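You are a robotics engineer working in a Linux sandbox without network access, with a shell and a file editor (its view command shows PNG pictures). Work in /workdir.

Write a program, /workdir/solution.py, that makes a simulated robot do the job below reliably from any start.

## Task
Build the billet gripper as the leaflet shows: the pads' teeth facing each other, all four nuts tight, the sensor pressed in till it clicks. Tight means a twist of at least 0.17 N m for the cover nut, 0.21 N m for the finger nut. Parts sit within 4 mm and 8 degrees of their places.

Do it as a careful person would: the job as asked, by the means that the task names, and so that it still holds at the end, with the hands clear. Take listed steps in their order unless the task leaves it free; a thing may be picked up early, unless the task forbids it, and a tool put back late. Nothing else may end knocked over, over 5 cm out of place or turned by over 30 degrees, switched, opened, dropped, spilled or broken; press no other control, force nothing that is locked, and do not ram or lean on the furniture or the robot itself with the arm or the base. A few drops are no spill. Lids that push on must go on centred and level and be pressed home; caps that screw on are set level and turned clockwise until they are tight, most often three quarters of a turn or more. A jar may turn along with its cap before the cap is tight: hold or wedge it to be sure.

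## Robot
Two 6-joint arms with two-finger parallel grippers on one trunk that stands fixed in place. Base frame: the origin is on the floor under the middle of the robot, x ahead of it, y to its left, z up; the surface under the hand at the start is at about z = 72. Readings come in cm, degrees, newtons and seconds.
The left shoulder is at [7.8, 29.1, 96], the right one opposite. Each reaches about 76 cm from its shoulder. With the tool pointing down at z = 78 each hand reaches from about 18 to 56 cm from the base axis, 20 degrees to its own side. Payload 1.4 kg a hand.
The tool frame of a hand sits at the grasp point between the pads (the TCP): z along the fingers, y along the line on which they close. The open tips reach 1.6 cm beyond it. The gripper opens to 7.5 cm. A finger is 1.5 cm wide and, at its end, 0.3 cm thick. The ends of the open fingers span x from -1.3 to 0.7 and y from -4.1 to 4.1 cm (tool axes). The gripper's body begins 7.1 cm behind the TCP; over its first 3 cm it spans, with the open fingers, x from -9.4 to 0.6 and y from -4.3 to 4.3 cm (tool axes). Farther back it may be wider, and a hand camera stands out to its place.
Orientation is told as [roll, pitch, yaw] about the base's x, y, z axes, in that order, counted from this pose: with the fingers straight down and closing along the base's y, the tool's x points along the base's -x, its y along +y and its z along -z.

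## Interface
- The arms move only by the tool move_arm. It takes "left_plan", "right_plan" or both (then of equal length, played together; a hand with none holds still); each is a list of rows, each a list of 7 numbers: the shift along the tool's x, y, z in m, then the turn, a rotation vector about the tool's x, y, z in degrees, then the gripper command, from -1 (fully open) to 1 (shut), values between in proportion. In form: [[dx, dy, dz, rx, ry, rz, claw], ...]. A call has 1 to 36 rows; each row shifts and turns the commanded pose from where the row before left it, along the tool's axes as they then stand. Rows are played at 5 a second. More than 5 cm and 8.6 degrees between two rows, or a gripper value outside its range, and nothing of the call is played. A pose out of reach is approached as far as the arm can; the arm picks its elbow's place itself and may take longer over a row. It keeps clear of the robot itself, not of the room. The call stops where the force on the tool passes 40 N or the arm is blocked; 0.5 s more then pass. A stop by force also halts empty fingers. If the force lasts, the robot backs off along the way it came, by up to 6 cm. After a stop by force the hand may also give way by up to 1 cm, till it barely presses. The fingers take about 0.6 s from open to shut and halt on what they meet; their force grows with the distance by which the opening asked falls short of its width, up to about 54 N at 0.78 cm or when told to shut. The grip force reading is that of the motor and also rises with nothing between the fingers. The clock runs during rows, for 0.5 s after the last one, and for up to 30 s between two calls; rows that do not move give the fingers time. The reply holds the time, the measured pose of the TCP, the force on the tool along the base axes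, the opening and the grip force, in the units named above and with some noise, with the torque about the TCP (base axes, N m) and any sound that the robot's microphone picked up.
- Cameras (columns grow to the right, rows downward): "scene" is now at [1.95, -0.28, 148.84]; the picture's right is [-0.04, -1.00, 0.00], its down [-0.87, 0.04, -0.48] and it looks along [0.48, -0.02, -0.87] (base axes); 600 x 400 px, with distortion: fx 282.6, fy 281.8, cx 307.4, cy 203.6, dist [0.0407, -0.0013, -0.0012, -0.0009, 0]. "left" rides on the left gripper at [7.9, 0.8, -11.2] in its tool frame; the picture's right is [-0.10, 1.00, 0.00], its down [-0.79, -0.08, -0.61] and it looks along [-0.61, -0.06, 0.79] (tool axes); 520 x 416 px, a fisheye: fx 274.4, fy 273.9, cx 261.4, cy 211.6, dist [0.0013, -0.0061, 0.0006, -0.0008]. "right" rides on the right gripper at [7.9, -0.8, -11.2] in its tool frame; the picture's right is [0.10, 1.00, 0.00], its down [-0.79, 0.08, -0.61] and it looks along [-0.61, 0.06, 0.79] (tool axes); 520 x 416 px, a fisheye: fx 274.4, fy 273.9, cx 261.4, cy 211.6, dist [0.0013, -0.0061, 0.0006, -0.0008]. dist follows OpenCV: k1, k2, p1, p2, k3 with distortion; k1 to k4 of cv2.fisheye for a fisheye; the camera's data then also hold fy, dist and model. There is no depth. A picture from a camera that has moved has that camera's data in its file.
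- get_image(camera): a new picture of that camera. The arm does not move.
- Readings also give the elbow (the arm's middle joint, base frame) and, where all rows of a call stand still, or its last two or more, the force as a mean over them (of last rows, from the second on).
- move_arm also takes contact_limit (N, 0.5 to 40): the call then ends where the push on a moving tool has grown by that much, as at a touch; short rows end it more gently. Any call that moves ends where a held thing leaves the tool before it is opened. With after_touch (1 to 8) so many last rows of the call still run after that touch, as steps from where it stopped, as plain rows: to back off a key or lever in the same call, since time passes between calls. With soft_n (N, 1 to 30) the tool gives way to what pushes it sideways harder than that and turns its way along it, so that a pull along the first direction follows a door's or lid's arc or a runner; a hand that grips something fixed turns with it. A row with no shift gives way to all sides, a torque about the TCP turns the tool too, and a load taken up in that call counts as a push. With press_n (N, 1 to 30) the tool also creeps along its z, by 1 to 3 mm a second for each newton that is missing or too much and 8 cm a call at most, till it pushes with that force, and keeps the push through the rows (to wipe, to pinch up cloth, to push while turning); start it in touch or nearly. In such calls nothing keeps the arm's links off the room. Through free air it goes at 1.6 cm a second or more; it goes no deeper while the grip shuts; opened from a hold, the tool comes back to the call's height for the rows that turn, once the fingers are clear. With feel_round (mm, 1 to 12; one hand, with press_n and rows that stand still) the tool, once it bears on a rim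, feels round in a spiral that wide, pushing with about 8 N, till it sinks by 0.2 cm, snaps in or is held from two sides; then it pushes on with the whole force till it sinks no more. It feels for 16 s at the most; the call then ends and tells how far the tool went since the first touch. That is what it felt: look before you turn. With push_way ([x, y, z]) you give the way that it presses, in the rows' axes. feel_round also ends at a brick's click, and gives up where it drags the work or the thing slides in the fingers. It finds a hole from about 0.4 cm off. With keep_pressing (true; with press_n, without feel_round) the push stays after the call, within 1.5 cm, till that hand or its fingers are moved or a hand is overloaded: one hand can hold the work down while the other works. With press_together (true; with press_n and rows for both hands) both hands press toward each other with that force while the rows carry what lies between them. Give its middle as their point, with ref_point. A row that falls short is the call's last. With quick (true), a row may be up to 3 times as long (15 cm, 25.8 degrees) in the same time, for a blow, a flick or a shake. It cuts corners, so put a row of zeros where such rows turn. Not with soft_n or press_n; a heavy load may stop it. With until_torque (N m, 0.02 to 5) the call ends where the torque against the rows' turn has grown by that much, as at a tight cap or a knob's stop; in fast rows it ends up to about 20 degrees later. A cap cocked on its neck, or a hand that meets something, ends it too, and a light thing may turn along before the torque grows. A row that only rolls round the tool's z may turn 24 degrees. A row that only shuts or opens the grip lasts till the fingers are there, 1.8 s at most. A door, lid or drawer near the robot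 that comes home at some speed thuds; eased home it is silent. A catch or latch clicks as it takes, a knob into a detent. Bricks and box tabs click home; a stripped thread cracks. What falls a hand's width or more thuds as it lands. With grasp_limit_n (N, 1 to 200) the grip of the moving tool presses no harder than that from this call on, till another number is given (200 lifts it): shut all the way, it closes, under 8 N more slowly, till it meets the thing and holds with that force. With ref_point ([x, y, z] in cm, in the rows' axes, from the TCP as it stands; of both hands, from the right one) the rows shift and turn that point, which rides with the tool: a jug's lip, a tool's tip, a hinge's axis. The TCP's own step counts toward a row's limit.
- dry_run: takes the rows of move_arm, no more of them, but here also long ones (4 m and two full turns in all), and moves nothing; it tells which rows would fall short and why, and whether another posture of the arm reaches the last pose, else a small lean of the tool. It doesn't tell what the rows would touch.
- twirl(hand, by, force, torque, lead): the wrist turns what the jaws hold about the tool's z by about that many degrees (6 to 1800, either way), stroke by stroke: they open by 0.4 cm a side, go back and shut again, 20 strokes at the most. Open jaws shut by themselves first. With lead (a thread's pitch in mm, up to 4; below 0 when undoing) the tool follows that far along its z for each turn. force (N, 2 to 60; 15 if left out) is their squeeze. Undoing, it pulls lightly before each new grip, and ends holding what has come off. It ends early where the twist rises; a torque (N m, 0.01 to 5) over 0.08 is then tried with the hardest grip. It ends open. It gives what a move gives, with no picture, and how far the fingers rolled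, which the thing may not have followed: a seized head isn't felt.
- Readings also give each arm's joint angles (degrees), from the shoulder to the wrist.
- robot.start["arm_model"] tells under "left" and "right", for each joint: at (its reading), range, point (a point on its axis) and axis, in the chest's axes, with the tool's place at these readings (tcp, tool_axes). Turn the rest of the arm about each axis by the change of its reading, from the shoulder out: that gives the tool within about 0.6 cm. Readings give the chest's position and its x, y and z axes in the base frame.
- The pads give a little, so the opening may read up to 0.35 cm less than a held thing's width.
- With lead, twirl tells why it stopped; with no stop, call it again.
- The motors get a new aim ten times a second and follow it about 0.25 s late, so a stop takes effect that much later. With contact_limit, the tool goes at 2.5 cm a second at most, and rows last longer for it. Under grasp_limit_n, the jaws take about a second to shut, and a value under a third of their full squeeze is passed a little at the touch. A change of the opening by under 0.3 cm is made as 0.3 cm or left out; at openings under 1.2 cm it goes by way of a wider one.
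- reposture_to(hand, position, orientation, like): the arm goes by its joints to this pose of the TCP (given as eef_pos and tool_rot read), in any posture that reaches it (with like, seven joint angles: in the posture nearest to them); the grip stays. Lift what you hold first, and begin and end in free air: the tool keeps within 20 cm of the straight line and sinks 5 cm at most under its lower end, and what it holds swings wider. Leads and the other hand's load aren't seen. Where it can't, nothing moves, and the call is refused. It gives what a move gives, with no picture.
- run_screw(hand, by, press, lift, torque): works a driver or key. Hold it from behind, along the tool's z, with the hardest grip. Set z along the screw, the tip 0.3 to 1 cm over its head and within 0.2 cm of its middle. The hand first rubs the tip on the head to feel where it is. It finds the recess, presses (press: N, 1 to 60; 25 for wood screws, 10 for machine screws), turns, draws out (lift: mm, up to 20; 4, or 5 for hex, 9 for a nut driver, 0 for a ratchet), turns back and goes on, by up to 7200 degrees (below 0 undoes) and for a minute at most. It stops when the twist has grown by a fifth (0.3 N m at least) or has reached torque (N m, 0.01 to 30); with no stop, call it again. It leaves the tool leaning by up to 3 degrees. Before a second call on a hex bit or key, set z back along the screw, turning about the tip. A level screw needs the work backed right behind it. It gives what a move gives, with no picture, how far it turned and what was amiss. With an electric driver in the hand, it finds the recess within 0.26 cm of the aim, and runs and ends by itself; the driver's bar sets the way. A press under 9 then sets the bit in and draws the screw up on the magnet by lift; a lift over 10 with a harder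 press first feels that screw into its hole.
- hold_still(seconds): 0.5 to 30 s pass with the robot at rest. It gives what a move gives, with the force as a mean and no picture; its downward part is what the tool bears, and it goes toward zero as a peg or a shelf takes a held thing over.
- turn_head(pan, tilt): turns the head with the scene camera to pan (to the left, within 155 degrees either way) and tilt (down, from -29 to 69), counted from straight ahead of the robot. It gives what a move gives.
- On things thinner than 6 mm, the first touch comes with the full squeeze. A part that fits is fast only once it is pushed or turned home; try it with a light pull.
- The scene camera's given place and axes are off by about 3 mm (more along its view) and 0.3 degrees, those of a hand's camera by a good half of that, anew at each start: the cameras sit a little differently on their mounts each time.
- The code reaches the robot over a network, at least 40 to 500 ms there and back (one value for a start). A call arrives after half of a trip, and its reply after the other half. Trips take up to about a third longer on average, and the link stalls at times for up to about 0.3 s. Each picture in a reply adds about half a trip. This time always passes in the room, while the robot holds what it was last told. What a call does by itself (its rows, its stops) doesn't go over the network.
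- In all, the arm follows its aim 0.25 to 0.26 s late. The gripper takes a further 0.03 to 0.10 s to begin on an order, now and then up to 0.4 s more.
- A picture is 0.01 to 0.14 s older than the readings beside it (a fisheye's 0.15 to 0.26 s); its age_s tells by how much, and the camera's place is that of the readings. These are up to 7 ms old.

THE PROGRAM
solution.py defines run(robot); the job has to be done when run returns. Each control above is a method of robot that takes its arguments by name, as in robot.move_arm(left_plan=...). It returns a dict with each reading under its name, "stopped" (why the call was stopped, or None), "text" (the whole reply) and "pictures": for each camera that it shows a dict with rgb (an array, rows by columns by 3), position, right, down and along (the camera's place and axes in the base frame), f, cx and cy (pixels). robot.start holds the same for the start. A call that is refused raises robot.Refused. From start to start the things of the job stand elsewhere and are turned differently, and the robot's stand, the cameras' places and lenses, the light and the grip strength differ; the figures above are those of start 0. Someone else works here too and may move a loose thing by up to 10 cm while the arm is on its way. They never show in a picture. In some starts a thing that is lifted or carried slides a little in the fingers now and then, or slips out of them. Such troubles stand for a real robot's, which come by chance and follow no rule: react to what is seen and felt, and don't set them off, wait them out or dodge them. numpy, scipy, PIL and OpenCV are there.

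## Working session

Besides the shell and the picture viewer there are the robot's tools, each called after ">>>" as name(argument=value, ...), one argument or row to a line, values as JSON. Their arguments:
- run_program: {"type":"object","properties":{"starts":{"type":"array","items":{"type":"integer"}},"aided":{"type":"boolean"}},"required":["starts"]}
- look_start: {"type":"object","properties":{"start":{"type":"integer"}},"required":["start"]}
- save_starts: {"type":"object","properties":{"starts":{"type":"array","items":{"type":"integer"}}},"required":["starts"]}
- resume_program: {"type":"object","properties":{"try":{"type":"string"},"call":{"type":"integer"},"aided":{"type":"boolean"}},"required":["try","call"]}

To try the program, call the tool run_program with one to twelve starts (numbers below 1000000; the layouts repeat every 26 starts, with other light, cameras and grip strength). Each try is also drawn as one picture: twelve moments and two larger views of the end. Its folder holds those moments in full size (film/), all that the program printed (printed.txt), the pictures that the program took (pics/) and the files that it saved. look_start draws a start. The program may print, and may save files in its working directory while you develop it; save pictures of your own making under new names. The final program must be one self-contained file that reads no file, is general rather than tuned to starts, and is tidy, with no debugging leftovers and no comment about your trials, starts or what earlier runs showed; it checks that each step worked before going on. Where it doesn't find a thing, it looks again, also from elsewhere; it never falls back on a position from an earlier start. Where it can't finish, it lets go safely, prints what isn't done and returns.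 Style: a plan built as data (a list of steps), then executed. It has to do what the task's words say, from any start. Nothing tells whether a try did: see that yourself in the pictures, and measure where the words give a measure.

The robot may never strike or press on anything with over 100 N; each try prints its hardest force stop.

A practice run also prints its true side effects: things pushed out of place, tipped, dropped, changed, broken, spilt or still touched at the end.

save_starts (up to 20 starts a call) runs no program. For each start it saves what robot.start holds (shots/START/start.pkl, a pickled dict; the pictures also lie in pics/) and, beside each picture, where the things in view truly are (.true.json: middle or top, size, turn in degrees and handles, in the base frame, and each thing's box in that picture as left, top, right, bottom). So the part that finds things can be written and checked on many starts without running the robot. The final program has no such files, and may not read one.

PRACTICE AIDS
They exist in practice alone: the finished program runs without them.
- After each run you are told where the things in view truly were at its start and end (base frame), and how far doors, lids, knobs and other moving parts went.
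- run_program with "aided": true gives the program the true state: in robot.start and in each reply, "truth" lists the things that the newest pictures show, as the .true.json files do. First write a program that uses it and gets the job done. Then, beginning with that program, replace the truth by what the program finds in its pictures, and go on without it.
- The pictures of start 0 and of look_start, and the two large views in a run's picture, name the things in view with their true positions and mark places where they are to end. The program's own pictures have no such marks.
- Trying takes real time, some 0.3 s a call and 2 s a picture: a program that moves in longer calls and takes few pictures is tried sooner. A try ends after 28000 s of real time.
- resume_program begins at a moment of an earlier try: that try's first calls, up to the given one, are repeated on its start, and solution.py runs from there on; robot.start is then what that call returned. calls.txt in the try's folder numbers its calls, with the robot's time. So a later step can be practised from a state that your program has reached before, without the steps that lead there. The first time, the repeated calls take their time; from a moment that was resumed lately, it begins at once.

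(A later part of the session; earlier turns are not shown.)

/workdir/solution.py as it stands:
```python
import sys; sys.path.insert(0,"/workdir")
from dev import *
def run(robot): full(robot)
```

>>> run_program(
  starts=[61,58,69,70,71,72],
  aided=true,
)

```text
start 61: the program ran to its end; ended at 2134 s after 1168 calls; force stops 0; side effects: none; picture: runs/072_start61/film.png
truly, at the start (base frame, cm): wedge piston middle [46.3, 12.5, 75.4], turned -45.0 degrees; cover plate middle [50.4, 42.4, 72.5], turned 39.0 degrees; jaw slider middle [67.0, 10.4, 74.8], turned -88.0 degrees; gripper finger middle [65.9, 37.6, 72.8], turned 170.0 degrees; toothed pad middle [40.6, -12.5, 72.8], turned 139.0 degrees; jaw slider middle [67.2, -2.3, 74.8], turned -53.0 degrees; gripper finger middle [43.9, 22.7, 72.8], turned 33.0 degrees; toothed pad middle [36.6, -0.6, 72.8], turned -25.0 degrees; cover nut middle [37.4, -26.8, 72.7], turned -143.0 degrees; finger nut middle [45.6, -3.6, 72.7], turned 130.0 degrees; cover nut middle [40.5, 9.0, 72.7], turned -101.0 degrees; finger nut middle [58.4, -22.6, 72.7], turned 84.0 degrees; jaw sensor middle [50.6, -20.2, 72.8], turned 29.0 degrees; short billet middle [44.8, -52.5, 73.6], turned -87.0 degrees; short billet middle [44.8, -61.0, 73.6], turned -94.0 degrees; short billet middle [57.8, -52.5, 73.6], turned 88.0 degrees
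truly, at the end (base frame, cm): wedge piston middle [55.8, 4.0, 78.2], turned -50.0 degrees; cover plate middle [55.9, 4.1, 79.1], turned -90.0 degrees; gripper finger middle [51.9, 0.3, 80.4], turned -90.0 degrees; toothed pad middle [40.6, -12.5, 72.8], turned 139.0 degrees; jaw slider middle [55.8, 0.3, 79.4], turned -90.0 degrees; gripper finger middle [51.9, 8.1, 80.5], turned -92.0 degrees; toothed pad middle [36.6, -0.6, 72.8], turned -25.0 degrees; cover nut middle [55.8, -4.6, 80.3], turned -129.0 degrees; finger nut middle [55.8, 8.0, 81.9], turned 124.0 degrees; cover nut middle [55.8, 12.6, 80.3], turned -84.0 degrees; finger nut middle [55.8, 0.3, 82.1], turned -64.0 degrees; jaw sensor middle [50.6, -20.2, 72.8], turned 29.0 degrees; short billet middle [44.8, -52.5, 73.6], turned -87.0 degrees; short billet middle [44.8, -61.0, 73.6], turned -94.0 degrees; short billet middle [57.8, -52.5, 73.6], turned 88.0 degrees; short billet middle [57.8, -61.0, 73.6], turned -92.0 degrees
Trouble: the jaws miss the right finger nut.
Trouble: the jaws miss the right finger nut.
Trouble: the jaws miss the right finger nut.
Trouble: the jaws miss the right finger nut.
Trouble: the jaws miss the right finger nut.
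Trouble: the jaws miss the right finger nut.
Not done: right finger nut, left pad, right pad, sensor (gave up after 6 tries).
OFF: left slider [-0.1 -7.8  0.1]; right slider [-0.1  0.2  0.1]; right finger nut [-0.1  0.2  0.3]; left pad [-11.6  -8.3  -8.1]; right pad [-11.6  -1.1  -8.1]; sensor [ -1.2 -16.1  -5.9] | cpu 137 real 1282 MB 252

start 58: the program ran to its end; ended at 2658 s after 1166 calls; force stops 0; side effects: none; picture: runs/072_start58/film.png
truly, at the start (base frame, cm): wedge piston middle [29.7, 28.1, 75.4], turned -68.0 degrees; cover plate middle [55.7, 34.0, 72.5], turned 0.0 degrees; jaw slider middle [64.3, 2.8, 74.8], turned 179.0 degrees; gripper finger middle [37.4, 46.5, 72.8], turned -103.0 degrees; toothed pad middle [57.2, -10.6, 72.8], turned 14.0 degrees; jaw slider middle [38.2, -23.3, 74.8], turned 104.0 degrees; gripper finger middle [40.0, 21.6, 72.8], turned 168.0 degrees; toothed pad middle [53.9, -17.3, 72.8], turned 80.0 degrees; cover nut middle [38.8, -13.4, 72.7], turned -64.0 degrees; finger nut middle [29.0, 16.9, 72.7], turned -70.0 degrees; cover nut middle [60.7, -26.9, 72.7], turned 1.0 degrees; finger nut middle [35.4, -5.3, 72.7], turned -33.0 degrees; jaw sensor middle [75.6, -15.6, 72.8], turned -17.0 degrees; short billet middle [39.8, -47.5, 73.6], turned -87.0 degrees; short billet middle [39.8, -56.0, 73.6], turned -94.0 degrees; short billet middle [52.8, -47.5, 73.6], turned 88.0 degrees
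truly, at the end (base frame, cm): wedge piston middle [50.8, 8.9, 78.2], turned -56.0 degrees; cover plate middle [50.9, 9.0, 79.1], turned -90.0 degrees; jaw slider middle [50.8, 5.1, 79.4], turned -90.0 degrees; gripper finger middle [46.8, 13.1, 80.4], turned -91.0 degrees; toothed pad middle [43.1, 5.4, 80.9], turned 90.0 degrees; jaw slider middle [50.8, 13.0, 79.4], turned 89.0 degrees; gripper finger middle [46.9, 5.1, 80.4], turned -90.0 degrees; toothed pad middle [43.1, 12.7, 80.9], turned -92.0 degrees; cover nut middle [50.8, 17.6, 80.3], turned 12.0 degrees; finger nut middle [50.7, 5.1, 81.9], turned -31.0 degrees; cover nut middle [50.8, 0.4, 80.3], turned 35.0 degrees; finger nut middle [50.7, 13.0, 81.9], turned 25.0 degrees; jaw sensor middle [46.7, 0.8, 78.8], turned -40.0 degrees; short billet middle [39.8, -56.0, 73.6], turned -94.0 degrees; short billet middle [39.8, -47.5, 73.6], turned -87.0 degrees; short billet middle [52.8, -56.0, 73.6], turned -92.0 degrees
Trouble: the left hand was stopped: stopped in row 7 (left hand): the held thing left the tool; the commanded 
OFF: left finger nut [-0.2  0.   0.1]; right finger nut [-0.2  0.1  0.1] | cpu 269 real 1657 MB 398

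start 69: the program ran to its end; ended at 2147 s after 1060 calls; force stops 0; side effects: none; picture: runs/072_start69/film.png
truly, at the start (base frame, cm): wedge piston middle [60.7, 2.0, 75.4], turned 76.0 degrees; cover plate middle [57.0, 32.7, 72.5], turned -70.0 degrees; jaw slider middle [48.7, -16.7, 74.8], turned -62.0 degrees; gripper finger middle [37.1, 42.2, 72.8], turned -161.0 degrees; toothed pad middle [32.8, -32.9, 72.8], turned -107.0 degrees; jaw slider middle [35.0, -18.1, 74.8], turned -121.0 degrees; gripper finger middle [39.3, 25.6, 72.8], turned -68.0 degrees; toothed pad middle [63.2, 16.8, 72.8], turned 13.0 degrees; cover nut middle [37.2, 12.5, 72.7], turned -8.0 degrees; finger nut middle [54.8, -14.4, 72.7], turned -39.0 degrees; cover nut middle [62.1, -3.2, 72.7], turned -41.0 degrees; finger nut middle [38.5, -28.7, 72.7], turned -77.0 degrees; jaw sensor middle [58.6, -8.3, 72.8], turned -76.0 degrees; short billet middle [39.8, -47.5, 73.6], turned -87.0 degrees; short billet middle [39.8, -56.0, 73.6], turned -94.0 degrees; short billet middle [52.8, -47.5, 73.6], turned 88.0 degrees
truly, at the end (base frame, cm): wedge piston middle [50.9, 9.0, 78.2], turned 76.0 degrees; cover plate middle [50.9, 9.1, 79.1], turned -90.0 degrees; jaw slider middle [50.8, 5.0, 79.4], turned -90.0 degrees; gripper finger middle [46.8, 5.0, 80.4], turned -91.0 degrees; toothed pad middle [43.1, 12.7, 80.9], turned -92.0 degrees; jaw slider middle [50.8, 13.1, 79.4], turned -90.0 degrees; gripper finger middle [46.8, 13.1, 80.4], turned -91.0 degrees; toothed pad middle [43.2, 5.5, 80.9], turned 89.0 degrees; cover nut middle [50.8, 17.6, 80.3], turned 54.0 degrees; finger nut middle [50.7, 13.1, 81.9], turned -27.0 degrees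; cover nut middle [50.8, 0.4, 80.3], turned -31.0 degrees; finger nut middle [50.7, 5.0, 81.9], turned -51.0 degrees; jaw sensor middle [46.7, 0.8, 78.8], turned 104.0 degrees; short billet middle [39.8, -56.0, 73.6], turned -94.0 degrees; short billet middle [39.8, -47.5, 73.6], turned -87.0 degrees; short billet middle [52.8, -56.0, 73.6], turned -92.0 degrees
Trouble: the left hand was stopped on its way: stopped in row 10 (left hand): the held thing left the tool; th
OFF: left finger nut [-0.2  0.   0.1]; right finger nut [-0.2 -0.1  0.1] | cpu 135 real 1302 MB 382

start 70: the program ran to its end; ended at 3643 s after 2122 calls; force stops 0; side effects: none; picture: runs/072_start70/film.png
truly, at the start (base frame, cm): wedge piston middle [46.8, 6.6, 75.4], turned -66.0 degrees; cover plate middle [53.6, 30.9, 72.5], turned 45.0 degrees; jaw slider middle [50.4, -28.5, 74.8], turned -124.0 degrees; gripper finger middle [42.2, -3.1, 72.8], turned -48.0 degrees; toothed pad middle [49.0, -19.0, 72.8], turned 64.0 degrees; jaw slider middle [39.7, -36.6, 74.8], turned 18.0 degrees; gripper finger middle [40.5, 13.6, 72.8], turned 172.0 degrees; toothed pad middle [63.3, -39.5, 72.8], turned 107.0 degrees; cover nut middle [48.0, -37.0, 72.7], turned 65.0 degrees; finger nut middle [53.6, -2.3, 72.7], turned 55.0 degrees; cover nut middle [70.2, -12.4, 72.7], turned -66.0 degrees; finger nut middle [38.8, -20.8, 72.7], turned -69.0 degrees; jaw sensor middle [45.0, -12.7, 72.8], turned 107.0 degrees; short billet middle [49.8, -57.5, 73.6], turned -87.0 degrees; short billet middle [49.8, -66.0, 73.6], turned -94.0 degrees; short billet middle [62.8, -57.5, 73.6], turned 88.0 degrees
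truly, at the end (base frame, cm): wedge piston middle [60.9, -1.0, 78.2], turned -66.0 degrees; cover plate middle [60.9, -1.0, 79.1], turned 90.0 degrees; jaw slider middle [60.8, 2.8, 79.4], turned -90.0 degrees; gripper finger middle [56.9, 2.8, 80.4], turned -90.0 degrees; toothed pad middle [53.1, -4.6, 80.9], turned 89.0 degrees; jaw slider middle [60.8, -5.0, 79.4], turned 90.0 degrees; gripper finger middle [56.9, -5.1, 80.4], turned -90.0 degrees; toothed pad middle [53.1, 2.4, 80.9], turned -91.0 degrees; cover nut middle [60.8, -9.6, 80.3], turned 82.0 degrees; finger nut middle [60.7, 2.8, 81.9], turned 104.0 degrees; cover nut middle [60.8, 7.6, 80.3], turned -60.0 degrees; finger nut middle [60.7, -5.0, 81.9], turned -76.0 degrees; jaw sensor middle [56.7, -9.2, 78.8], turned 127.0 degrees; leaflet middle [88.6, -2.0, 85.3], turned -98.0 degrees
Trouble: the left hand was stopped: stopped in row 6 (left hand): the held thing left the tool; the commanded 
Trouble: the left finger does not go in.
Trouble: the finger could not be picked up.
The hands could not be put away: the right hand falls short of its goal.
OFF: left slider [-0.1 -0.2  0.1]; left finger nut [-0.2 -0.2  0.1]; right finger nut [-0.2 -0.   0.1]; left pad [-0.1 -0.2  0. ] | cpu 510 real 2427 MB 400

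start 71: the program ran to its end; ended at 2304 s after 1070 calls; force stops 0; side effects: none; picture: runs/072_start71/film.png
truly, at the start (base frame, cm): wedge piston middle [38.2, 29.9, 75.4], turned 68.0 degrees; cover plate middle [57.8, 30.2, 72.5], turned -52.0 degrees; jaw slider middle [53.0, -6.8, 74.8], turned -7.0 degrees; gripper finger middle [41.0, 53.9, 72.8], turned -120.0 degrees; toothed pad middle [33.9, -21.9, 72.8], turned 137.0 degrees; jaw slider middle [60.2, -20.1, 74.8], turned 65.0 degrees; gripper finger middle [50.3, 46.3, 72.8], turned 86.0 degrees; toothed pad middle [29.0, -4.3, 72.8], turned 105.0 degrees; cover nut middle [60.0, 5.4, 72.7], turned 104.0 degrees; finger nut middle [59.4, -4.4, 72.7], turned 9.0 degrees; cover nut middle [36.7, 21.3, 72.7], turned -114.0 degrees; finger nut middle [34.8, 2.2, 72.7], turned -136.0 degrees; jaw sensor middle [44.2, -6.2, 72.8], turned -45.0 degrees; short billet middle [39.8, -42.5, 73.6], turned -87.0 degrees; short billet middle [39.8, -51.0, 73.6], turned -94.0 degrees; short billet middle [52.8, -42.5, 73.6], turned 88.0 degrees
truly, at the end (base frame, cm): wedge piston middle [50.9, 14.1, 78.2], turned 54.0 degrees; cover plate middle [50.8, 14.0, 79.1], turned -90.0 degrees; jaw slider middle [50.8, 18.0, 79.4], turned -89.0 degrees; gripper finger middle [46.8, 17.9, 80.4], turned -89.0 degrees; toothed pad middle [43.1, 10.5, 80.9], turned 89.0 degrees; jaw slider middle [50.8, 10.1, 79.4], turned 91.0 degrees; gripper finger middle [46.8, 10.1, 80.4], turned -90.0 degrees; toothed pad middle [43.1, 17.5, 80.9], turned -91.0 degrees; cover nut middle [50.8, 5.4, 80.3], turned 82.0 degrees; finger nut middle [50.7, 10.1, 81.9], turned 11.0 degrees; cover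 nut middle [50.8, 22.6, 80.3], turned -65.0 degrees; finger nut middle [50.7, 18.0, 81.9], turned -76.0 degrees; jaw sensor middle [46.7, 5.8, 78.8], turned 101.0 degrees; short billet middle [39.8, -51.0, 73.6], turned -94.0 degrees; short billet middle [39.8, -42.5, 73.6], turned -87.0 degrees; short billet middle [52.8, -51.0, 73.6], turned -92.0 degrees

OFF:  | cpu 146 real 1368 MB 395

start 72: the program ran to its end; ended at 2076 s after 1123 calls; force stops 0; side effects: none; picture: runs/072_start72/film.png
truly, at the start (base frame, cm): wedge piston middle [64.4, -6.5, 75.4], turned 73.0 degrees; cover plate middle [66.4, 32.6, 72.5], turned -27.0 degrees; jaw slider middle [35.5, -8.1, 74.8], turned -85.0 degrees; gripper finger middle [36.6, 13.8, 72.8], turned -32.0 degrees; toothed pad middle [51.2, -18.5, 72.8], turned -115.0 degrees; jaw slider middle [65.3, 3.0, 74.8], turned -109.0 degrees; gripper finger middle [62.2, 15.2, 72.8], turned 69.0 degrees; toothed pad middle [42.8, 0.8, 72.8], turned -94.0 degrees; cover nut middle [32.0, 0.4, 72.7], turned -159.0 degrees; finger nut middle [53.0, -27.6, 72.7], turned -178.0 degrees; cover nut middle [41.7, -26.7, 72.7], turned -38.0 degrees; finger nut middle [65.1, -13.3, 72.7], turned 154.0 degrees; jaw sensor middle [32.9, -19.3, 72.8], turned -117.0 degrees
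truly, at the end (base frame, cm): wedge piston middle [50.9, 4.1, 78.2], turned 84.0 degrees; cover plate middle [50.8, 4.1, 79.1], turned -90.0 degrees; jaw slider middle [50.7, 8.0, 79.4], turned -91.0 degrees; gripper finger middle [46.8, 8.0, 80.4], turned -91.0 degrees; toothed pad middle [43.1, 0.6, 80.9], turned 88.0 degrees; gripper finger middle [46.8, 0.1, 80.4], turned -91.0 degrees; toothed pad middle [43.1, 7.7, 80.9], turned -92.0 degrees; cover nut middle [50.8, 12.6, 80.3], turned -103.0 degrees; finger nut middle [50.7, 8.0, 81.9], turned -155.0 degrees; cover nut middle [50.8, -4.6, 80.3], turned -9.0 degrees; finger nut middle [50.7, 0.0, 81.9], turned 160.0 degrees; jaw sensor middle [46.7, -4.2, 78.8], turned 105.0 degrees; short billet middle [39.8, -52.5, 73.6], turned -87.0 degrees; short billet middle [39.8, -61.0, 73.6], turned -94.0 degrees; short billet middle [52.8, -52.5, 73.6], turned 88.0 degrees; short billet middle [52.8, -61.0, 73.6], turned -92.0 degrees

OFF:  | cpu 156 real 1306 MB 374
```

```bash
cd /workdir && awk '/== saved 8 /,0' runs/072_start61/log.txt | grep -v "dry_run\|start \[" | cut -c1-170 | head -130
```

```text
== saved 8 at call 756 time 1338.0 real 807
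   TRUE gripper finger [51.8, 0.1, 80.3] -90.0 5
   TRUE gripper finger [51.8, 8.0, 80.3] -90.0 7
#761 carry finger nut right 2.26 final Grip(point=(0, 0, 1.05), across=0, width=3.2, cost=0, skew=0, short=0, endwise=False) 45.01 45.02
#767 pick miss [ 0.02 -0.05  0.03  0.13 -0.05 -0.08]
#768 closed 3.1 3.2
#770 stroke 44.73 [65 10] 45
#771 hover [ 0.13 -0.57  1.89 -0.61  0.52 -0.25]
#772 watch [True] [ 0.11 -0.65  1.9  -0.6   0.67 -0.22]
#777 watch [True, True] [ 0.14 -0.54  1.9  -0.71  0.73 -0.27]
#781 watch [True, True] [-0.12 -0.39  1.36 -0.51  0.83 -0.36]
#783 poise [0.09 0.1 ]
#786 tap (0, 0.4) [-0.05  0.37  1.01] [-0.02  0.5   0.9 ] [-0.    0.51  1.2   1.32  0.44  0.9 ]
#792 tap [0. 0.] [-0.06 -0.07  0.07] [ 0.06 -0.06  0.07] [-0.   -0.1   0.87  0.03  0.51  0.07]
#797 turned [  0.23   0.18   0.82   0.26  -1.04 -34.74]
#798 pulled [  0.18   0.09   0.89   0.06  -0.87 -34.71]
#802 stroke left 35.0 35 -80 0.81
#812 stroke -80 7.74 3.1 0.12 [-0.03, -0.1, 0.13] [-0.01  0.07 -0.14]
#817 stroke -80 7.34 3.11 0.15 [0.09, -0.06, 0.12] [-0.   -0.02  0.15]
#822 stroke -80 6.94 3.1 0.14 [0.08, -0.08, 0.1] [ 0.01 -0.09  0.17]
#827 stroke -80 6.54 3.04 0.14 [-0.05, -0.04, 0.14] [-0.01  0.21 -0.05]
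#832 stroke -80 6.14 3.04 0.13 [-0.01, -0.05, 0.11] [0.   0.08 0.01]
#837 stroke -80 5.74 3.1 0.15 [0.04, 0.02, 0.1] [-0.01  0.09 -0.12]
#842 stroke -80 5.34 3.11 0.12 [-0.05, 0.0, 0.12] [-0.    0.1   0.01]
#847 stroke -80 4.95 3.1 0.08 [0.02, -0.1, 0.09] [-0.06  0.17  0.02]
#852 stroke -80 4.55 3.08 0.11 [0.11, -0.14, 0.1] [-0.05 -0.03 -0.1 ]
#857 stroke -80 4.15 3.04 0.11 [0.03, -0.01, 0.1] [-0.04  0.16  0.02]
#862 stroke -80 3.75 3.08 0.16 [0.12, -0.09, 0.13] [-0.01  0.05 -0.07]
#867 stroke -80 3.35 3.11 0.15 [-0.05, 0.01, 0.11] [0.01 0.16 0.12]
#872 stroke -80 2.95 3.11 0.18 [0.08, -0.02, 0.1] [-0.01  0.15 -0.18]
#877 stroke -80 2.55 3.1 0.12 [-0.03, -0.08, 0.08] [-0.02  0.12  0.02]
#882 stroke -80 2.15 3.04 0.13 [-0.07, -0.07, 0.06] [-0.03  0.21 -0.01]
#887 stroke -80 1.75 3.04 0.09 [-0.01, -0.08, 0.08] [-0.03  0.15 -0.09]
#892 stroke -80 1.35 3.1 0.11 [0.04, -0.04, 0.03] [ 0.    0.02 -0.08]
#897 stroke -80 0.95 3.11 0.19 [0.09, -0.01, 0.08] [-0.03  0.31 -0.08]
#902 stroke 12.73 0.88 3.11 0.04 [0.08, 0.01, 0.02] [-0.07 -0.02 -0.  ]
#903 stroke -2.27 0.82 3.11 0.12 [0.05, 0.03, 0.12] [-0.11  0.03 -0.02]
#904 stroke -17.27 0.77 3.11 0.2 [0.08, 0.11, 0.2] [-0.16  0.08 -0.01]
#906 stroke -21.27 0.76 3.1 0.21 [0.02, -0.04, 0.23] [-0.13  0.1   0.01]
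#907 stroke -25.27 0.74 3.1 0.25 [-0.02, -0.08, 0.2] [-0.14  0.11 -0.  ]
#908 stroke -29.27 0.73 3.1 0.33 [-0.02, -0.1, 0.29] [-0.17  0.13  0.03]
#909 stroke -33.27 0.72 3.08 0.44 [0.06, -0.13, 0.44] [-0.13  0.11 -0.04]
Done: left finger nut.
== saved 9 at call 913 time 1670.3 real 1003
   TRUE finger nut [55.8, 8.0, 81.9] 124.0 0
   TRUE finger nut [58.4, -22.6, 72.7] 84.0 0
#917 carry finger nut right 0.48 final Grip(point=(0, 0, 1.05), across=0, width=3.2, cost=0, skew=0, short=0, endwise=False) 35.0 35.22
#924 pick miss [-0.06  0.03 -0.08  0.52  0.26  0.26]
#925 closed 3.01 3.2
#927 stroke 35.64 [ 75 -10] 45
#928 hover [-0.13 -0.4   2.01 -0.54  0.74 -0.14]
  #929 r sees finger q0.68 n328 blur 1.6 surprise 5.7
#929 watch [True] [-0.04 -0.36  2.03 -0.68  0.87 -0.55]
  #940 l sees finger q0.65 n192 blur 0.5 surprise 3.8
#940 watch [True, True] [-0.06 -0.29  1.99 -0.73  1.04 -0.36]
#944 watch [True, True] [-0.05 -0.26  1.22 -0.63  0.56 -0.25]
#947 poise [0.09 0.1 ]
#952 tap (0, 0.4) [0.03 0.33 0.62] [0.09 0.31 0.6 ] [0.11 0.32 1.19 0.91 0.44 0.6 ]
#957 tap [0. 0.] [-0.01  0.01  0.17] [0.12 0.11 0.35] [0.05 0.07 0.87 0.3  0.41 0.35]
#965 turned [  0.16   0.16   0.84   0.43  -0.51 -55.1 ]
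#966 pulled [  0.12   0.08   0.89   0.44  -0.56 -55.07]
#970 stroke right 45.0 85 -20 0.85
#975 stroke -20 8.09 3.01 0.22 [0.0, -0.05, 0.08] [-0.   -0.05 -0.11]
#980 stroke 81 8.07 3.08 0.09 [-0.02, 0.09, 0.07] [-0.    0.05  0.04]
#981 stroke 77 8.06 3.08 0.13 [-0.03, 0.1, 0.11] [-0.02  0.06  0.03]
#982 stroke 73 8.05 3.08 0.13 [0.06, 0.1, 0.11] [0.02 0.02 0.02]
#983 stroke 69 8.03 3.08 0.11 [-0.02, 0.08, 0.07] [0.05 0.03 0.08]
#984 stroke 65 8.02 3.08 0.15 [0.0, 0.12, 0.11] [0.01 0.08 0.01]
#985 stroke 61 8.0 3.08 0.16 [-0.01, 0.08, 0.07] [0.02 0.03 0.04]
#987 stroke -20 7.72 3.1 0.17 [0.14, -0.04, 0.13] [ 0.13 -0.17  0.08]
#992 stroke -20 7.36 3.02 0.24 [0.0, -0.03, 0.14] [ 0.06 -0.05  0.11]
#997 stroke 81 7.34 3.08 0.12 [-0.01, 0.08, 0.07] [-0.02 -0.12 -0.15]
#998 stroke 77 7.33 3.08 0.12 [-0.03, 0.14, 0.06] [-0.08 -0.04 -0.2 ]
#999 stroke 73 7.32 3.08 0.13 [-0.01, 0.06, 0.11] [-0.06 -0.11 -0.15]
#1000 stroke 69 7.3 3.08 0.15 [0.03, 0.11, 0.09] [-0.06 -0.12 -0.16]
#1001 stroke 65 7.29 3.08 0.14 [0.03, 0.12, 0.12] [-0.05 -0.13 -0.2 ]
#1002 stroke 61 7.27 3.08 0.15 [-0.09, 0.07, 0.08] [-0.1  -0.08 -0.18]
#1004 stroke -20 6.99 3.1 0.15 [0.14, -0.06, 0.09] [-0.07 -0.05 -0.09]
#1009 stroke -20 6.63 3.02 0.17 [-0.06, 0.01, 0.09] [-0.01 -0.02  0.09]
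#1014 stroke -20 6.26 3.1 0.19 [-0.01, 0.02, 0.07] [-0.08 -0.04  0.02]
#1019 stroke -20 5.9 3.01 0.26 [-0.05, -0.05, 0.15] [-0.    0.07 -0.09]
#1024 stroke 81 5.89 3.08 0.13 [-0.02, 0.1, 0.06] [-0.06 -0.02 -0.  ]
#1025 stroke 77 5.87 3.08 0.15 [-0.05, 0.07, 0.1] [-0.07  0.   -0.01]
#1026 stroke 73 5.86 3.08 0.18 [0.06, 0.04, 0.11] [-0.04 -0.02  0.03]
#1027 stroke 69 5.84 3.08 0.1 [-0.04, 0.11, 0.06] [-0.05 -0.02 -0.02]
#1028 stroke 65 5.83 3.08 0.16 [0.08, 0.07, 0.13] [-0.05  0.   -0.01]
#1029 stroke 61 5.82 3.08 0.17 [-0.05, 0.07, 0.06] [-0.05 -0.02 -0.  ]
#1031 stroke -20 5.54 3.1 0.21 [0.02, -0.01, 0.11] [ 0.01 -0.07  0.03]
#1036 stroke 81 5.52 3.01 0.07 [-0.09, 0.07, 0.05] [-0.08 -0.01 -0.1 ]
#1037 stroke 77 5.51 3.01 0.12 [-0.03, 0.09, 0.04] [-0.14  0.07 -0.11]
#1038 stroke 73 5.49 3.01 0.11 [-0.05, 0.02, 0.09] [-0.11 -0.05 -0.1 ]
#1039 stroke 69 5.48 3.01 0.12 [-0.07, 0.01, 0.02] [-0.13  0.08 -0.09]
#1040 stroke 65 5.47 3.01 0.14 [-0.05, 0.08, 0.09] [-0.07 -0.03 -0.03]
#1041 stroke 61 5.45 3.01 0.1 [-0.08, 0.11, 0.09] [-0.09 -0.05 -0.09]
#1043 stroke -20 5.17 3.02 0.14 [0.03, -0.06, 0.08] [-0.06 -0.05 -0.09]
#1048 stroke -20 4.81 3.01 0.1 [0.04, -0.04, 0.12] [ 0.13 -0.19 -0.06]
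#1053 stroke -20 4.44 3.1 0.16 [0.06, 0.01, 0.12] [ 0.12 -0.18  0.1 ]
#1058 stroke -20 4.08 3.01 0.2 [0.03, -0.07, 0.09] [-0.07 -0.1  -0.11]
Trouble: the jaws miss the right finger nut.
== saved t1062 at call 1062 time 1928.8 real 1156
#1069 stroke right 45.0 85 -20 0.41
#1079 stroke -20 3.71 3.02 0.15 [0.18, -0.03, 0.09] [ 0.3  -0.48  0.02]
#1084 stroke -20 3.35 2.9 0.23 [0.08, 0.05, 0.12] [ 0.47 -0.51  0.24]
#1089 stroke 81 3.33 3.01 0.15 [-0.05, 0.03, 0.08] [-0.09 -0.21 -0.03]
#1090 stroke 77 3.32 3.01 0.05 [-0.08, -0.12, -0.01] [-0.16  0.04  0.04]
#1091 stroke 73 3.31 3.01 0.16 [-0.05, 0.02, 0.09] [-0.07 -0.15  0.  ]
#1092 stroke 69 3.29 3.01 0.16 [-0.07, -0.02, 0.13] [-0.04 -0.18 -0.05]
#1093 stroke 65 3.28 3.01 0.19 [-0.02, 0.01, 0.14] [-0.05 -0.14 -0.04]
#1094 stroke 61 3.26 3.01 0.13 [-0.11, 0.02, 0.12] [-0.02 -0.11 -0.02]
#1096 stroke -20 2.98 3.02 0.17 [-0.11, 0.0, 0.11] [ 0.15 -0.32 -0.01]
Trouble: the jaws miss the right finger nut.
== saved t1100 at call 1100 time 2002.1 real 1198
#1107 stroke right 45.0 85 -20 0.3
Trouble: the jaws miss the right finger nut.
== saved t1114 at call 1114 time 2030.7 real 1213
#1121 stroke right 45.0 85 -20 0.45
Trouble: the jaws miss the right finger nut.
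== saved t1128 at call 1128 time 2059.7 real 1235
#1135 stroke right 45.0 85 -20 0.45
   #1142 move_arm: ['stopped in row 1 (right hand): the held thing left the tool; the commanded pose is now the measured one']
Trouble: the jaws miss the right finger nut.
== saved t1144 at call 1144 time 2089.7 real 1256
#1151 stroke right 45.0 85 -20 0.45
Trouble: the jaws miss the right finger nut.
== saved t1160 at call 1160 time 2119.7 real 1272
Not done: right finger nut, left pad, right pad, sensor (gave up after 6 tries).
```

```bash
cd /workdir && cp final_071.py solution.py && wc final_071.py && ls && diff -r src src_071 && echo same
```

```text
  2556  16209 133205 final_071.py
H.pkl
__pycache__
a1.pkl
a1.py
a10.py
a11.py
a12.py
a13.py
a14.py
a15.py
a16.py
a17.py
a18.py
a19.py
a2.py
a20.py
a21.py
a22.py
a23.py
a24.py
a25.py
a26.py
a27.py
a28.py
a3.py
a4.py
a5.py
a6.py
a7.py
a8.py
a9.py
ba.py
ba0.py
build.sh
camT.pkl
chk.py
dev.py
devsol.py
dry.pkl
ds.py
e1.py
ed.py
final.py
final_071.py
geo.py
hT.pkl
hT1.0.pkl
hT1.3.pkl
hT1.5.pkl
hT1.8.pkl
hT2.2.pkl
hf.pkl
kin.py
main.py
mksol.py
models.py
mont.py
mot.py
o1.txt
o2.txt
pic.py
pics
plot.py
pp.py
rf.py
runs
sets.pkl
shots
solution.py
src
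src_037
src_041
src_045
src_046
src_053
src_058
src_066
src_070
src_071
start0
t1.py
t10.py
t11.py
t12.py
t13.py
t14.py
t15.py
t16.py
t17.py
t18.py
t19.py
t2.py
t20.py
t21.py
t22.py
t23.py
t24.py
t25.py
t26.py
t27.py
t28.py
t29.py
t3.py
t30.py
t31.py
t32.py
t33.py
t34.py
t35.py
t36.py
t37.py
t38.py
t4.py
t5.py
t6.py
t7.py
t8.py
t9.py
tr.py
v
v.png
vis.py
same
```

```bash
cd /workdir && cat src/8_nuts.py
```

```text
# ---------------------------------------------------------------- nuts

TURNS = 6.2
PITCH = {COVER_NUT: 0.1, FINGER_NUT: 0.125}


class Stroke:
    """A hand's hold on a nut, and the headings through which it can turn it clockwise."""

    def __init__(self, arm, held, headings, costs, seat):
        self.arm, self.held, self.headings, self.costs, self.seat = arm, held, headings, costs, seat

    def tool(self, heading, height):
        return pose(self.seat()[:3, 3] + height * UP) @ turn('z', heading) @ self.held

    def sweep(self, start, end, height, lag=(0, 0, 0)):
        way = np.linspace(start, end, 2 + int(abs(end - start) / 7.6))[1:]
        why = self.arm.follow(*(self.arm.reading_for(pose(lag) @ self.tool(heading, height)) for heading in way))
        if why:
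            raise Trouble('the %s hand was stopped: %s' % (self.arm.name, why))


def plan_stroke(holds, span, seat, rise, obstacles):
    """Of these arms and tool poses in the nut's frame, the one that turns the nut far with little strain."""
    headings, best = np.arange(180, -181, -5), (-np.inf, None)
    for arm, held in holds:
        tools = np.array([pose(seat()[:3, 3]) @ turn('z', heading) @ held for heading in headings])
        costs = posture_cost(arm, tools, rise, 3.0)
        free = costs < 6
        free[free] = obstacles.clearance(tools[free], span + 0.9) > 0.02
        for limit in (1.5, 2, 2.5, 3, 4, 6):
            for first, last in np.flatnonzero(np.diff(np.r_[0, free & (costs < limit), 0])).reshape(-1, 2):
                merit = min(5 * (last - first - 1), 170) - 20 * limit
                if merit > best[0] and last - first > 5:
                    best = merit, Stroke(arm, held, headings[first:last], costs[first:last], seat)
    if best[1] is None:
        raise Trouble('there is no room to turn the nut')
    return best[1]


class Builder(Fitter):
    """Does the steps of the plan."""

    def get_ready(self):
        self.survey()
        self.built['housing'] = self.housing
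        for arm in self.arms:
            self.calibrate(arm)
            self.park(arm)
        trace('done', self, 0)

    def finish(self):
        """Leaves the hands empty and clear of the work."""
        try:
            if any(arm.load or arm.claw > 0.9 for arm in self.arms):
                self.recover()
            self.park(*self.arms)
        except (Trouble, ValueError, self.robot.Refused) as trouble:
            print('The hands could not be put away: %s.' % trouble)

    def place(self, step, short=0.0):
        """Lowers a part onto its seat, or till it is this far short of it."""
        if self.reclaim(step, short):
            return
        carry = self.fetch(step)
        for _ in range(3):
            if self.insert(step, self.line_up(step, carry.arm, carry.target.thing), short + carry.grasp.grip.short):
                return self.leave(step, carry, short)
        raise Trouble('the %s does not go in' % step.name)

    def come_down(self, arm, thing, goal, opening):
        """Brings the open jaws down round a fitted part; `goal` gives the tool's pose from what is known by then."""
        arm.open_to(opening)
        self.travel(arm, shift(z=2.3) @ goal())
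        self.look(arm, thing)
        arm.settle(shift(z=2) @ goal(), within=(0.15, 0.4, 2))
        self.reach(arm, goal(), (0.15, 0.25, 2))

    def grip_fitted(self, thing, holds, width):
        """Grips a fitted part in the easiest and most upright of these ways; gives the arm."""
        obstacles, options, tools = self.obstacles(thing), [], thing.pose @ holds
        for arm in self.arms:
            costs = posture_cost(arm, tools, 2.5, 3.0) + np.abs(tilt_of(tools) - 10) / 8
            costs[obstacles.clearance(tools, width + 1.2) < 0.05] = np.inf
            options.append((costs.min(), arm.side, arm, holds[costs.argmin()]))
        cost, _, arm, held = min(options)
        trace('grip fitted', cost, arm.name, tilt_of(held))
        if not np.isfinite(cost):
            raise Trouble('the %s is out of reach' % thing.step.name)
        self.come_down(arm, thing, lambda: thing.pose @ held, width + 1.2)
        self.squeeze(arm, thing, width)
        return arm

    @staticmethod
    def squeeze(arm, thing, width, force=200):
        arm.set_jaws(0, grasp_limit_n=force)
        if not -0.45 < arm.opening - width < 0.25:
            raise Trouble('the jaws miss the %s' % thing.step.name)

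    def fit_pad(self, step):
        """Puts a pad on its finger, and by the pad turns the finger back as far as its nut has dragged it round."""
        self.place(step)
        pad, finger = self.built[step.name], self.built[step.support]
        holds = np.array([aim((0, 0, 1.1), heading, tilt) @ shift(z=-TIP) for heading in (90, -90) for tilt in range(-10, 56, 5)])
        for k in range(4):
            off = (inverse(self.housing.pose) @ pad.pose - place_in_housing(step))[1, 3]
            trace('pad off', off)
            if abs(off) < 0.2 + 0.04 * k:
                return
            arm = self.grip_fitted(pad, holds, 3.0)
            start, way = apply(arm.tool(), (0, 0, TIP)), -np.sign(off) * self.housing.pose[:3, 1]
            for force in np.arange(2, 14, 0.6):
                arm.push(force * way - 1.5 * UP)
                trace('straighten', force, apply(arm.tool(), (0, 0, TIP)) - start, arm.reply[arm.name + '_force'])
                if (apply(arm.tool(), (0, 0, TIP)) - start) @ way > abs(off) + 0.1 * (k + 1):
                    break
            arm.play(arm.q, pace=0.4)
            self.let_go(arm, 4.2)
            for thing, play in ((self.built[finger.step.support], 1.0), (finger, 2.0), (pad, 0.7)):
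                self.settle_in(thing, 0, 0.4, play)
            self.withdraw(arm)
            if not self.confirm(arm, pad):
                raise Trouble('the %s is not seen in its place' % step.name)
        raise Trouble('the %s stays off to one side' % step.name)

    def screw(self, step):
        """Puts a nut on its stud and tightens it."""
        if not self.reclaim(step, TURNS * PITCH[step.kind]):
            self.start_thread(step)
        self.tighten(step)

    @staticmethod
    def find_stud(aim_at, level):
        """Feels the stud's top with the nut held off centre, then taps about until the nut sinks lower than that."""
        aim_at.poise(level)
        felt = [aim_at.tap(level, (0, 0.4))]
        level = felt[0][2]
        for _ in range(24):
            felt.sort(key=lambda stop: stop[2])
            felt.append(aim_at.tap(level, felt.pop(0)[:2] if felt[0][2] < aim_at.rim - 0.24 else None))
            if felt[-1][2] < aim_at.rim - 0.24:
                return True
        return False

    def start_thread(self, step):
        carry = self.fetch(step)
        arm, nut, thread = carry.arm, carry.arm.load, TURNS * PITCH[step.kind]
        for _ in range(3):
            stroke = plan_stroke([(arm, inverse(nut.pose))], arm.width, lambda: shift(z=thread) @ self.seat(step), step.rise,
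                                 self.obstacles())
            easiest = stroke.headings[np.argmin(stroke.costs - stroke.headings / 100)]
            trace('stroke', tilt_of(stroke.held), stroke.headings[[0, -1]], easiest)
            aim_at = self.line_up(step, arm, stroke.tool(easiest, 0) @ nut.pose)
            if gap(stroke.held, inverse(nut.pose))[1] < 10 and self.find_stud(aim_at, step.rise):
                self.park(self.other(arm))
                stroke.held = inverse(nut.pose)
                stroke.sweep(easiest, stroke.headings[0], -0.4)
                stroke.sweep(*stroke.headings[[0, -1]], -0.6)
                low = aim_at.off()[2]
                trace('turned', aim_at.off())
                aim_at.swing(low + 1.5)
                trace('pulled', aim_at.off())
                if aim_at.off()[2] < low + 0.7:
                    return self.leave(step, carry, thread - 0.05)
            self.knowledge.loosen(nut, spread(0.3, 0, 0.3, 0, 2, 0))
        raise Trouble('the %s does not take the thread' % step.name)

    def tighten(self, step):
        nut, width, pitch = self.built[step.name], step.kind.grips[0].width, PITCH[step.kind]
        height = (inverse(self.seat(step)) @ nut.pose)[2, 3]
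        self.settle_in(self.built[step.clamps], 0, 2)
        holds = [(arm, shift(z=0.1) @ grasp.held) for arm in self.arms for grasp in grasps(step.kind) if -11 < tilt_of(grasp.held) < 56]
        stroke = plan_stroke(holds, width, lambda: self.seat(step), 2.5, self.obstacles(nut))
        arm, first, last = stroke.arm, stroke.headings[0], stroke.headings[-1]
        trace('stroke', arm.name, tilt_of(stroke.held), first, last, height)
        self.come_down(arm, nut, lambda: stroke.tool(first, height), width + 1.1)
        careful, firm, lag = 0, 0, np.zeros(3)
        for _ in range(int(10 * 360 / (first - last))):
            heading, force, tight = first, None, False
            while heading > last and not tight:
                if force != (200 if careful else 35):
                    force = 200 if careful else 35
                    self.squeeze(arm, nut, width, force)
                angle = min(heading - last, 4 if careful else max(15, 360 * (height / pitch - 0.7)))
                stroke.sweep(heading, heading - angle, height)
                heading, height = heading - angle, max(height - pitch * angle / 360, 0)
                trace('stroke', heading, height * 10, arm.opening, arm.twist(), arm.reply[arm.name + '_torque'], arm.miss(stroke.tool(heading, height), (0, 0, TIP))[:3])
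                firm += careful and arm.twist() > step.torque + 0.1
                tight = careful and arm.twist() > step.torque + (0.2 if firm < 12 else 0.1)
                careful = 6 if arm.twist() > 0.2 else max(careful - 1, 0)
                self.settle_in(nut, 0 if tight else height)
            self.let_go(arm, width + 1.1)
            if tight:
                self.settle_in(self.built[step.clamps], 0, 0.4, 2)
                self.withdraw(arm)
                if self.confirm(arm, nut):
                    return
                raise Trouble('the %s is stiff before it is down' % step.name)
            stroke.sweep(last, first, height, lag)
            lag += 0.7 * np.clip(arm.miss(stroke.tool(first, height), (0, 0, TIP))[:3], -0.4, 0.4)
            trace('start', arm.miss(stroke.tool(first, height), (0, 0, TIP))[:3])
            arm.settle(stroke.tool(first, height), within=(0.35, 0.4, 3), tries=3)
        raise Trouble('the %s does not get tight' % step.name)

    def press(self, step):
        """Stands the sensor in its bracket, then takes it from above and presses it in till it clicks."""
        self.place(step, 0.2)
        sensor, width = self.built[step.name], step.kind.grips[0].width
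        holds = [aim((0, 0, 4.1), heading, tilt) @ shift(z=-TIP) for heading in range(-180, 180, 10) for tilt in range(-10, 51, 5)]
        arm, clicked = self.grip_fitted(sensor, np.array(holds), width), False
        for force in range(4, 35, 3):
            arm.push(-force * UP)
            trace('push', force, arm.reply[arm.name + '_force'], arm.opening)
            if clicked:
                break
            clicked = 'snap' in arm.reply['text'] or 'click' in arm.reply['text']
        arm.play(arm.q, pace=0.4)
        self.let_go(arm, width + 1.2)
        self.settle_in(sensor, 0 if clicked else 0.2)
        self.withdraw(arm, 2.5)
        if not (clicked and self.confirm(arm, sensor)):
            raise Trouble('the sensor has not clicked in')
```

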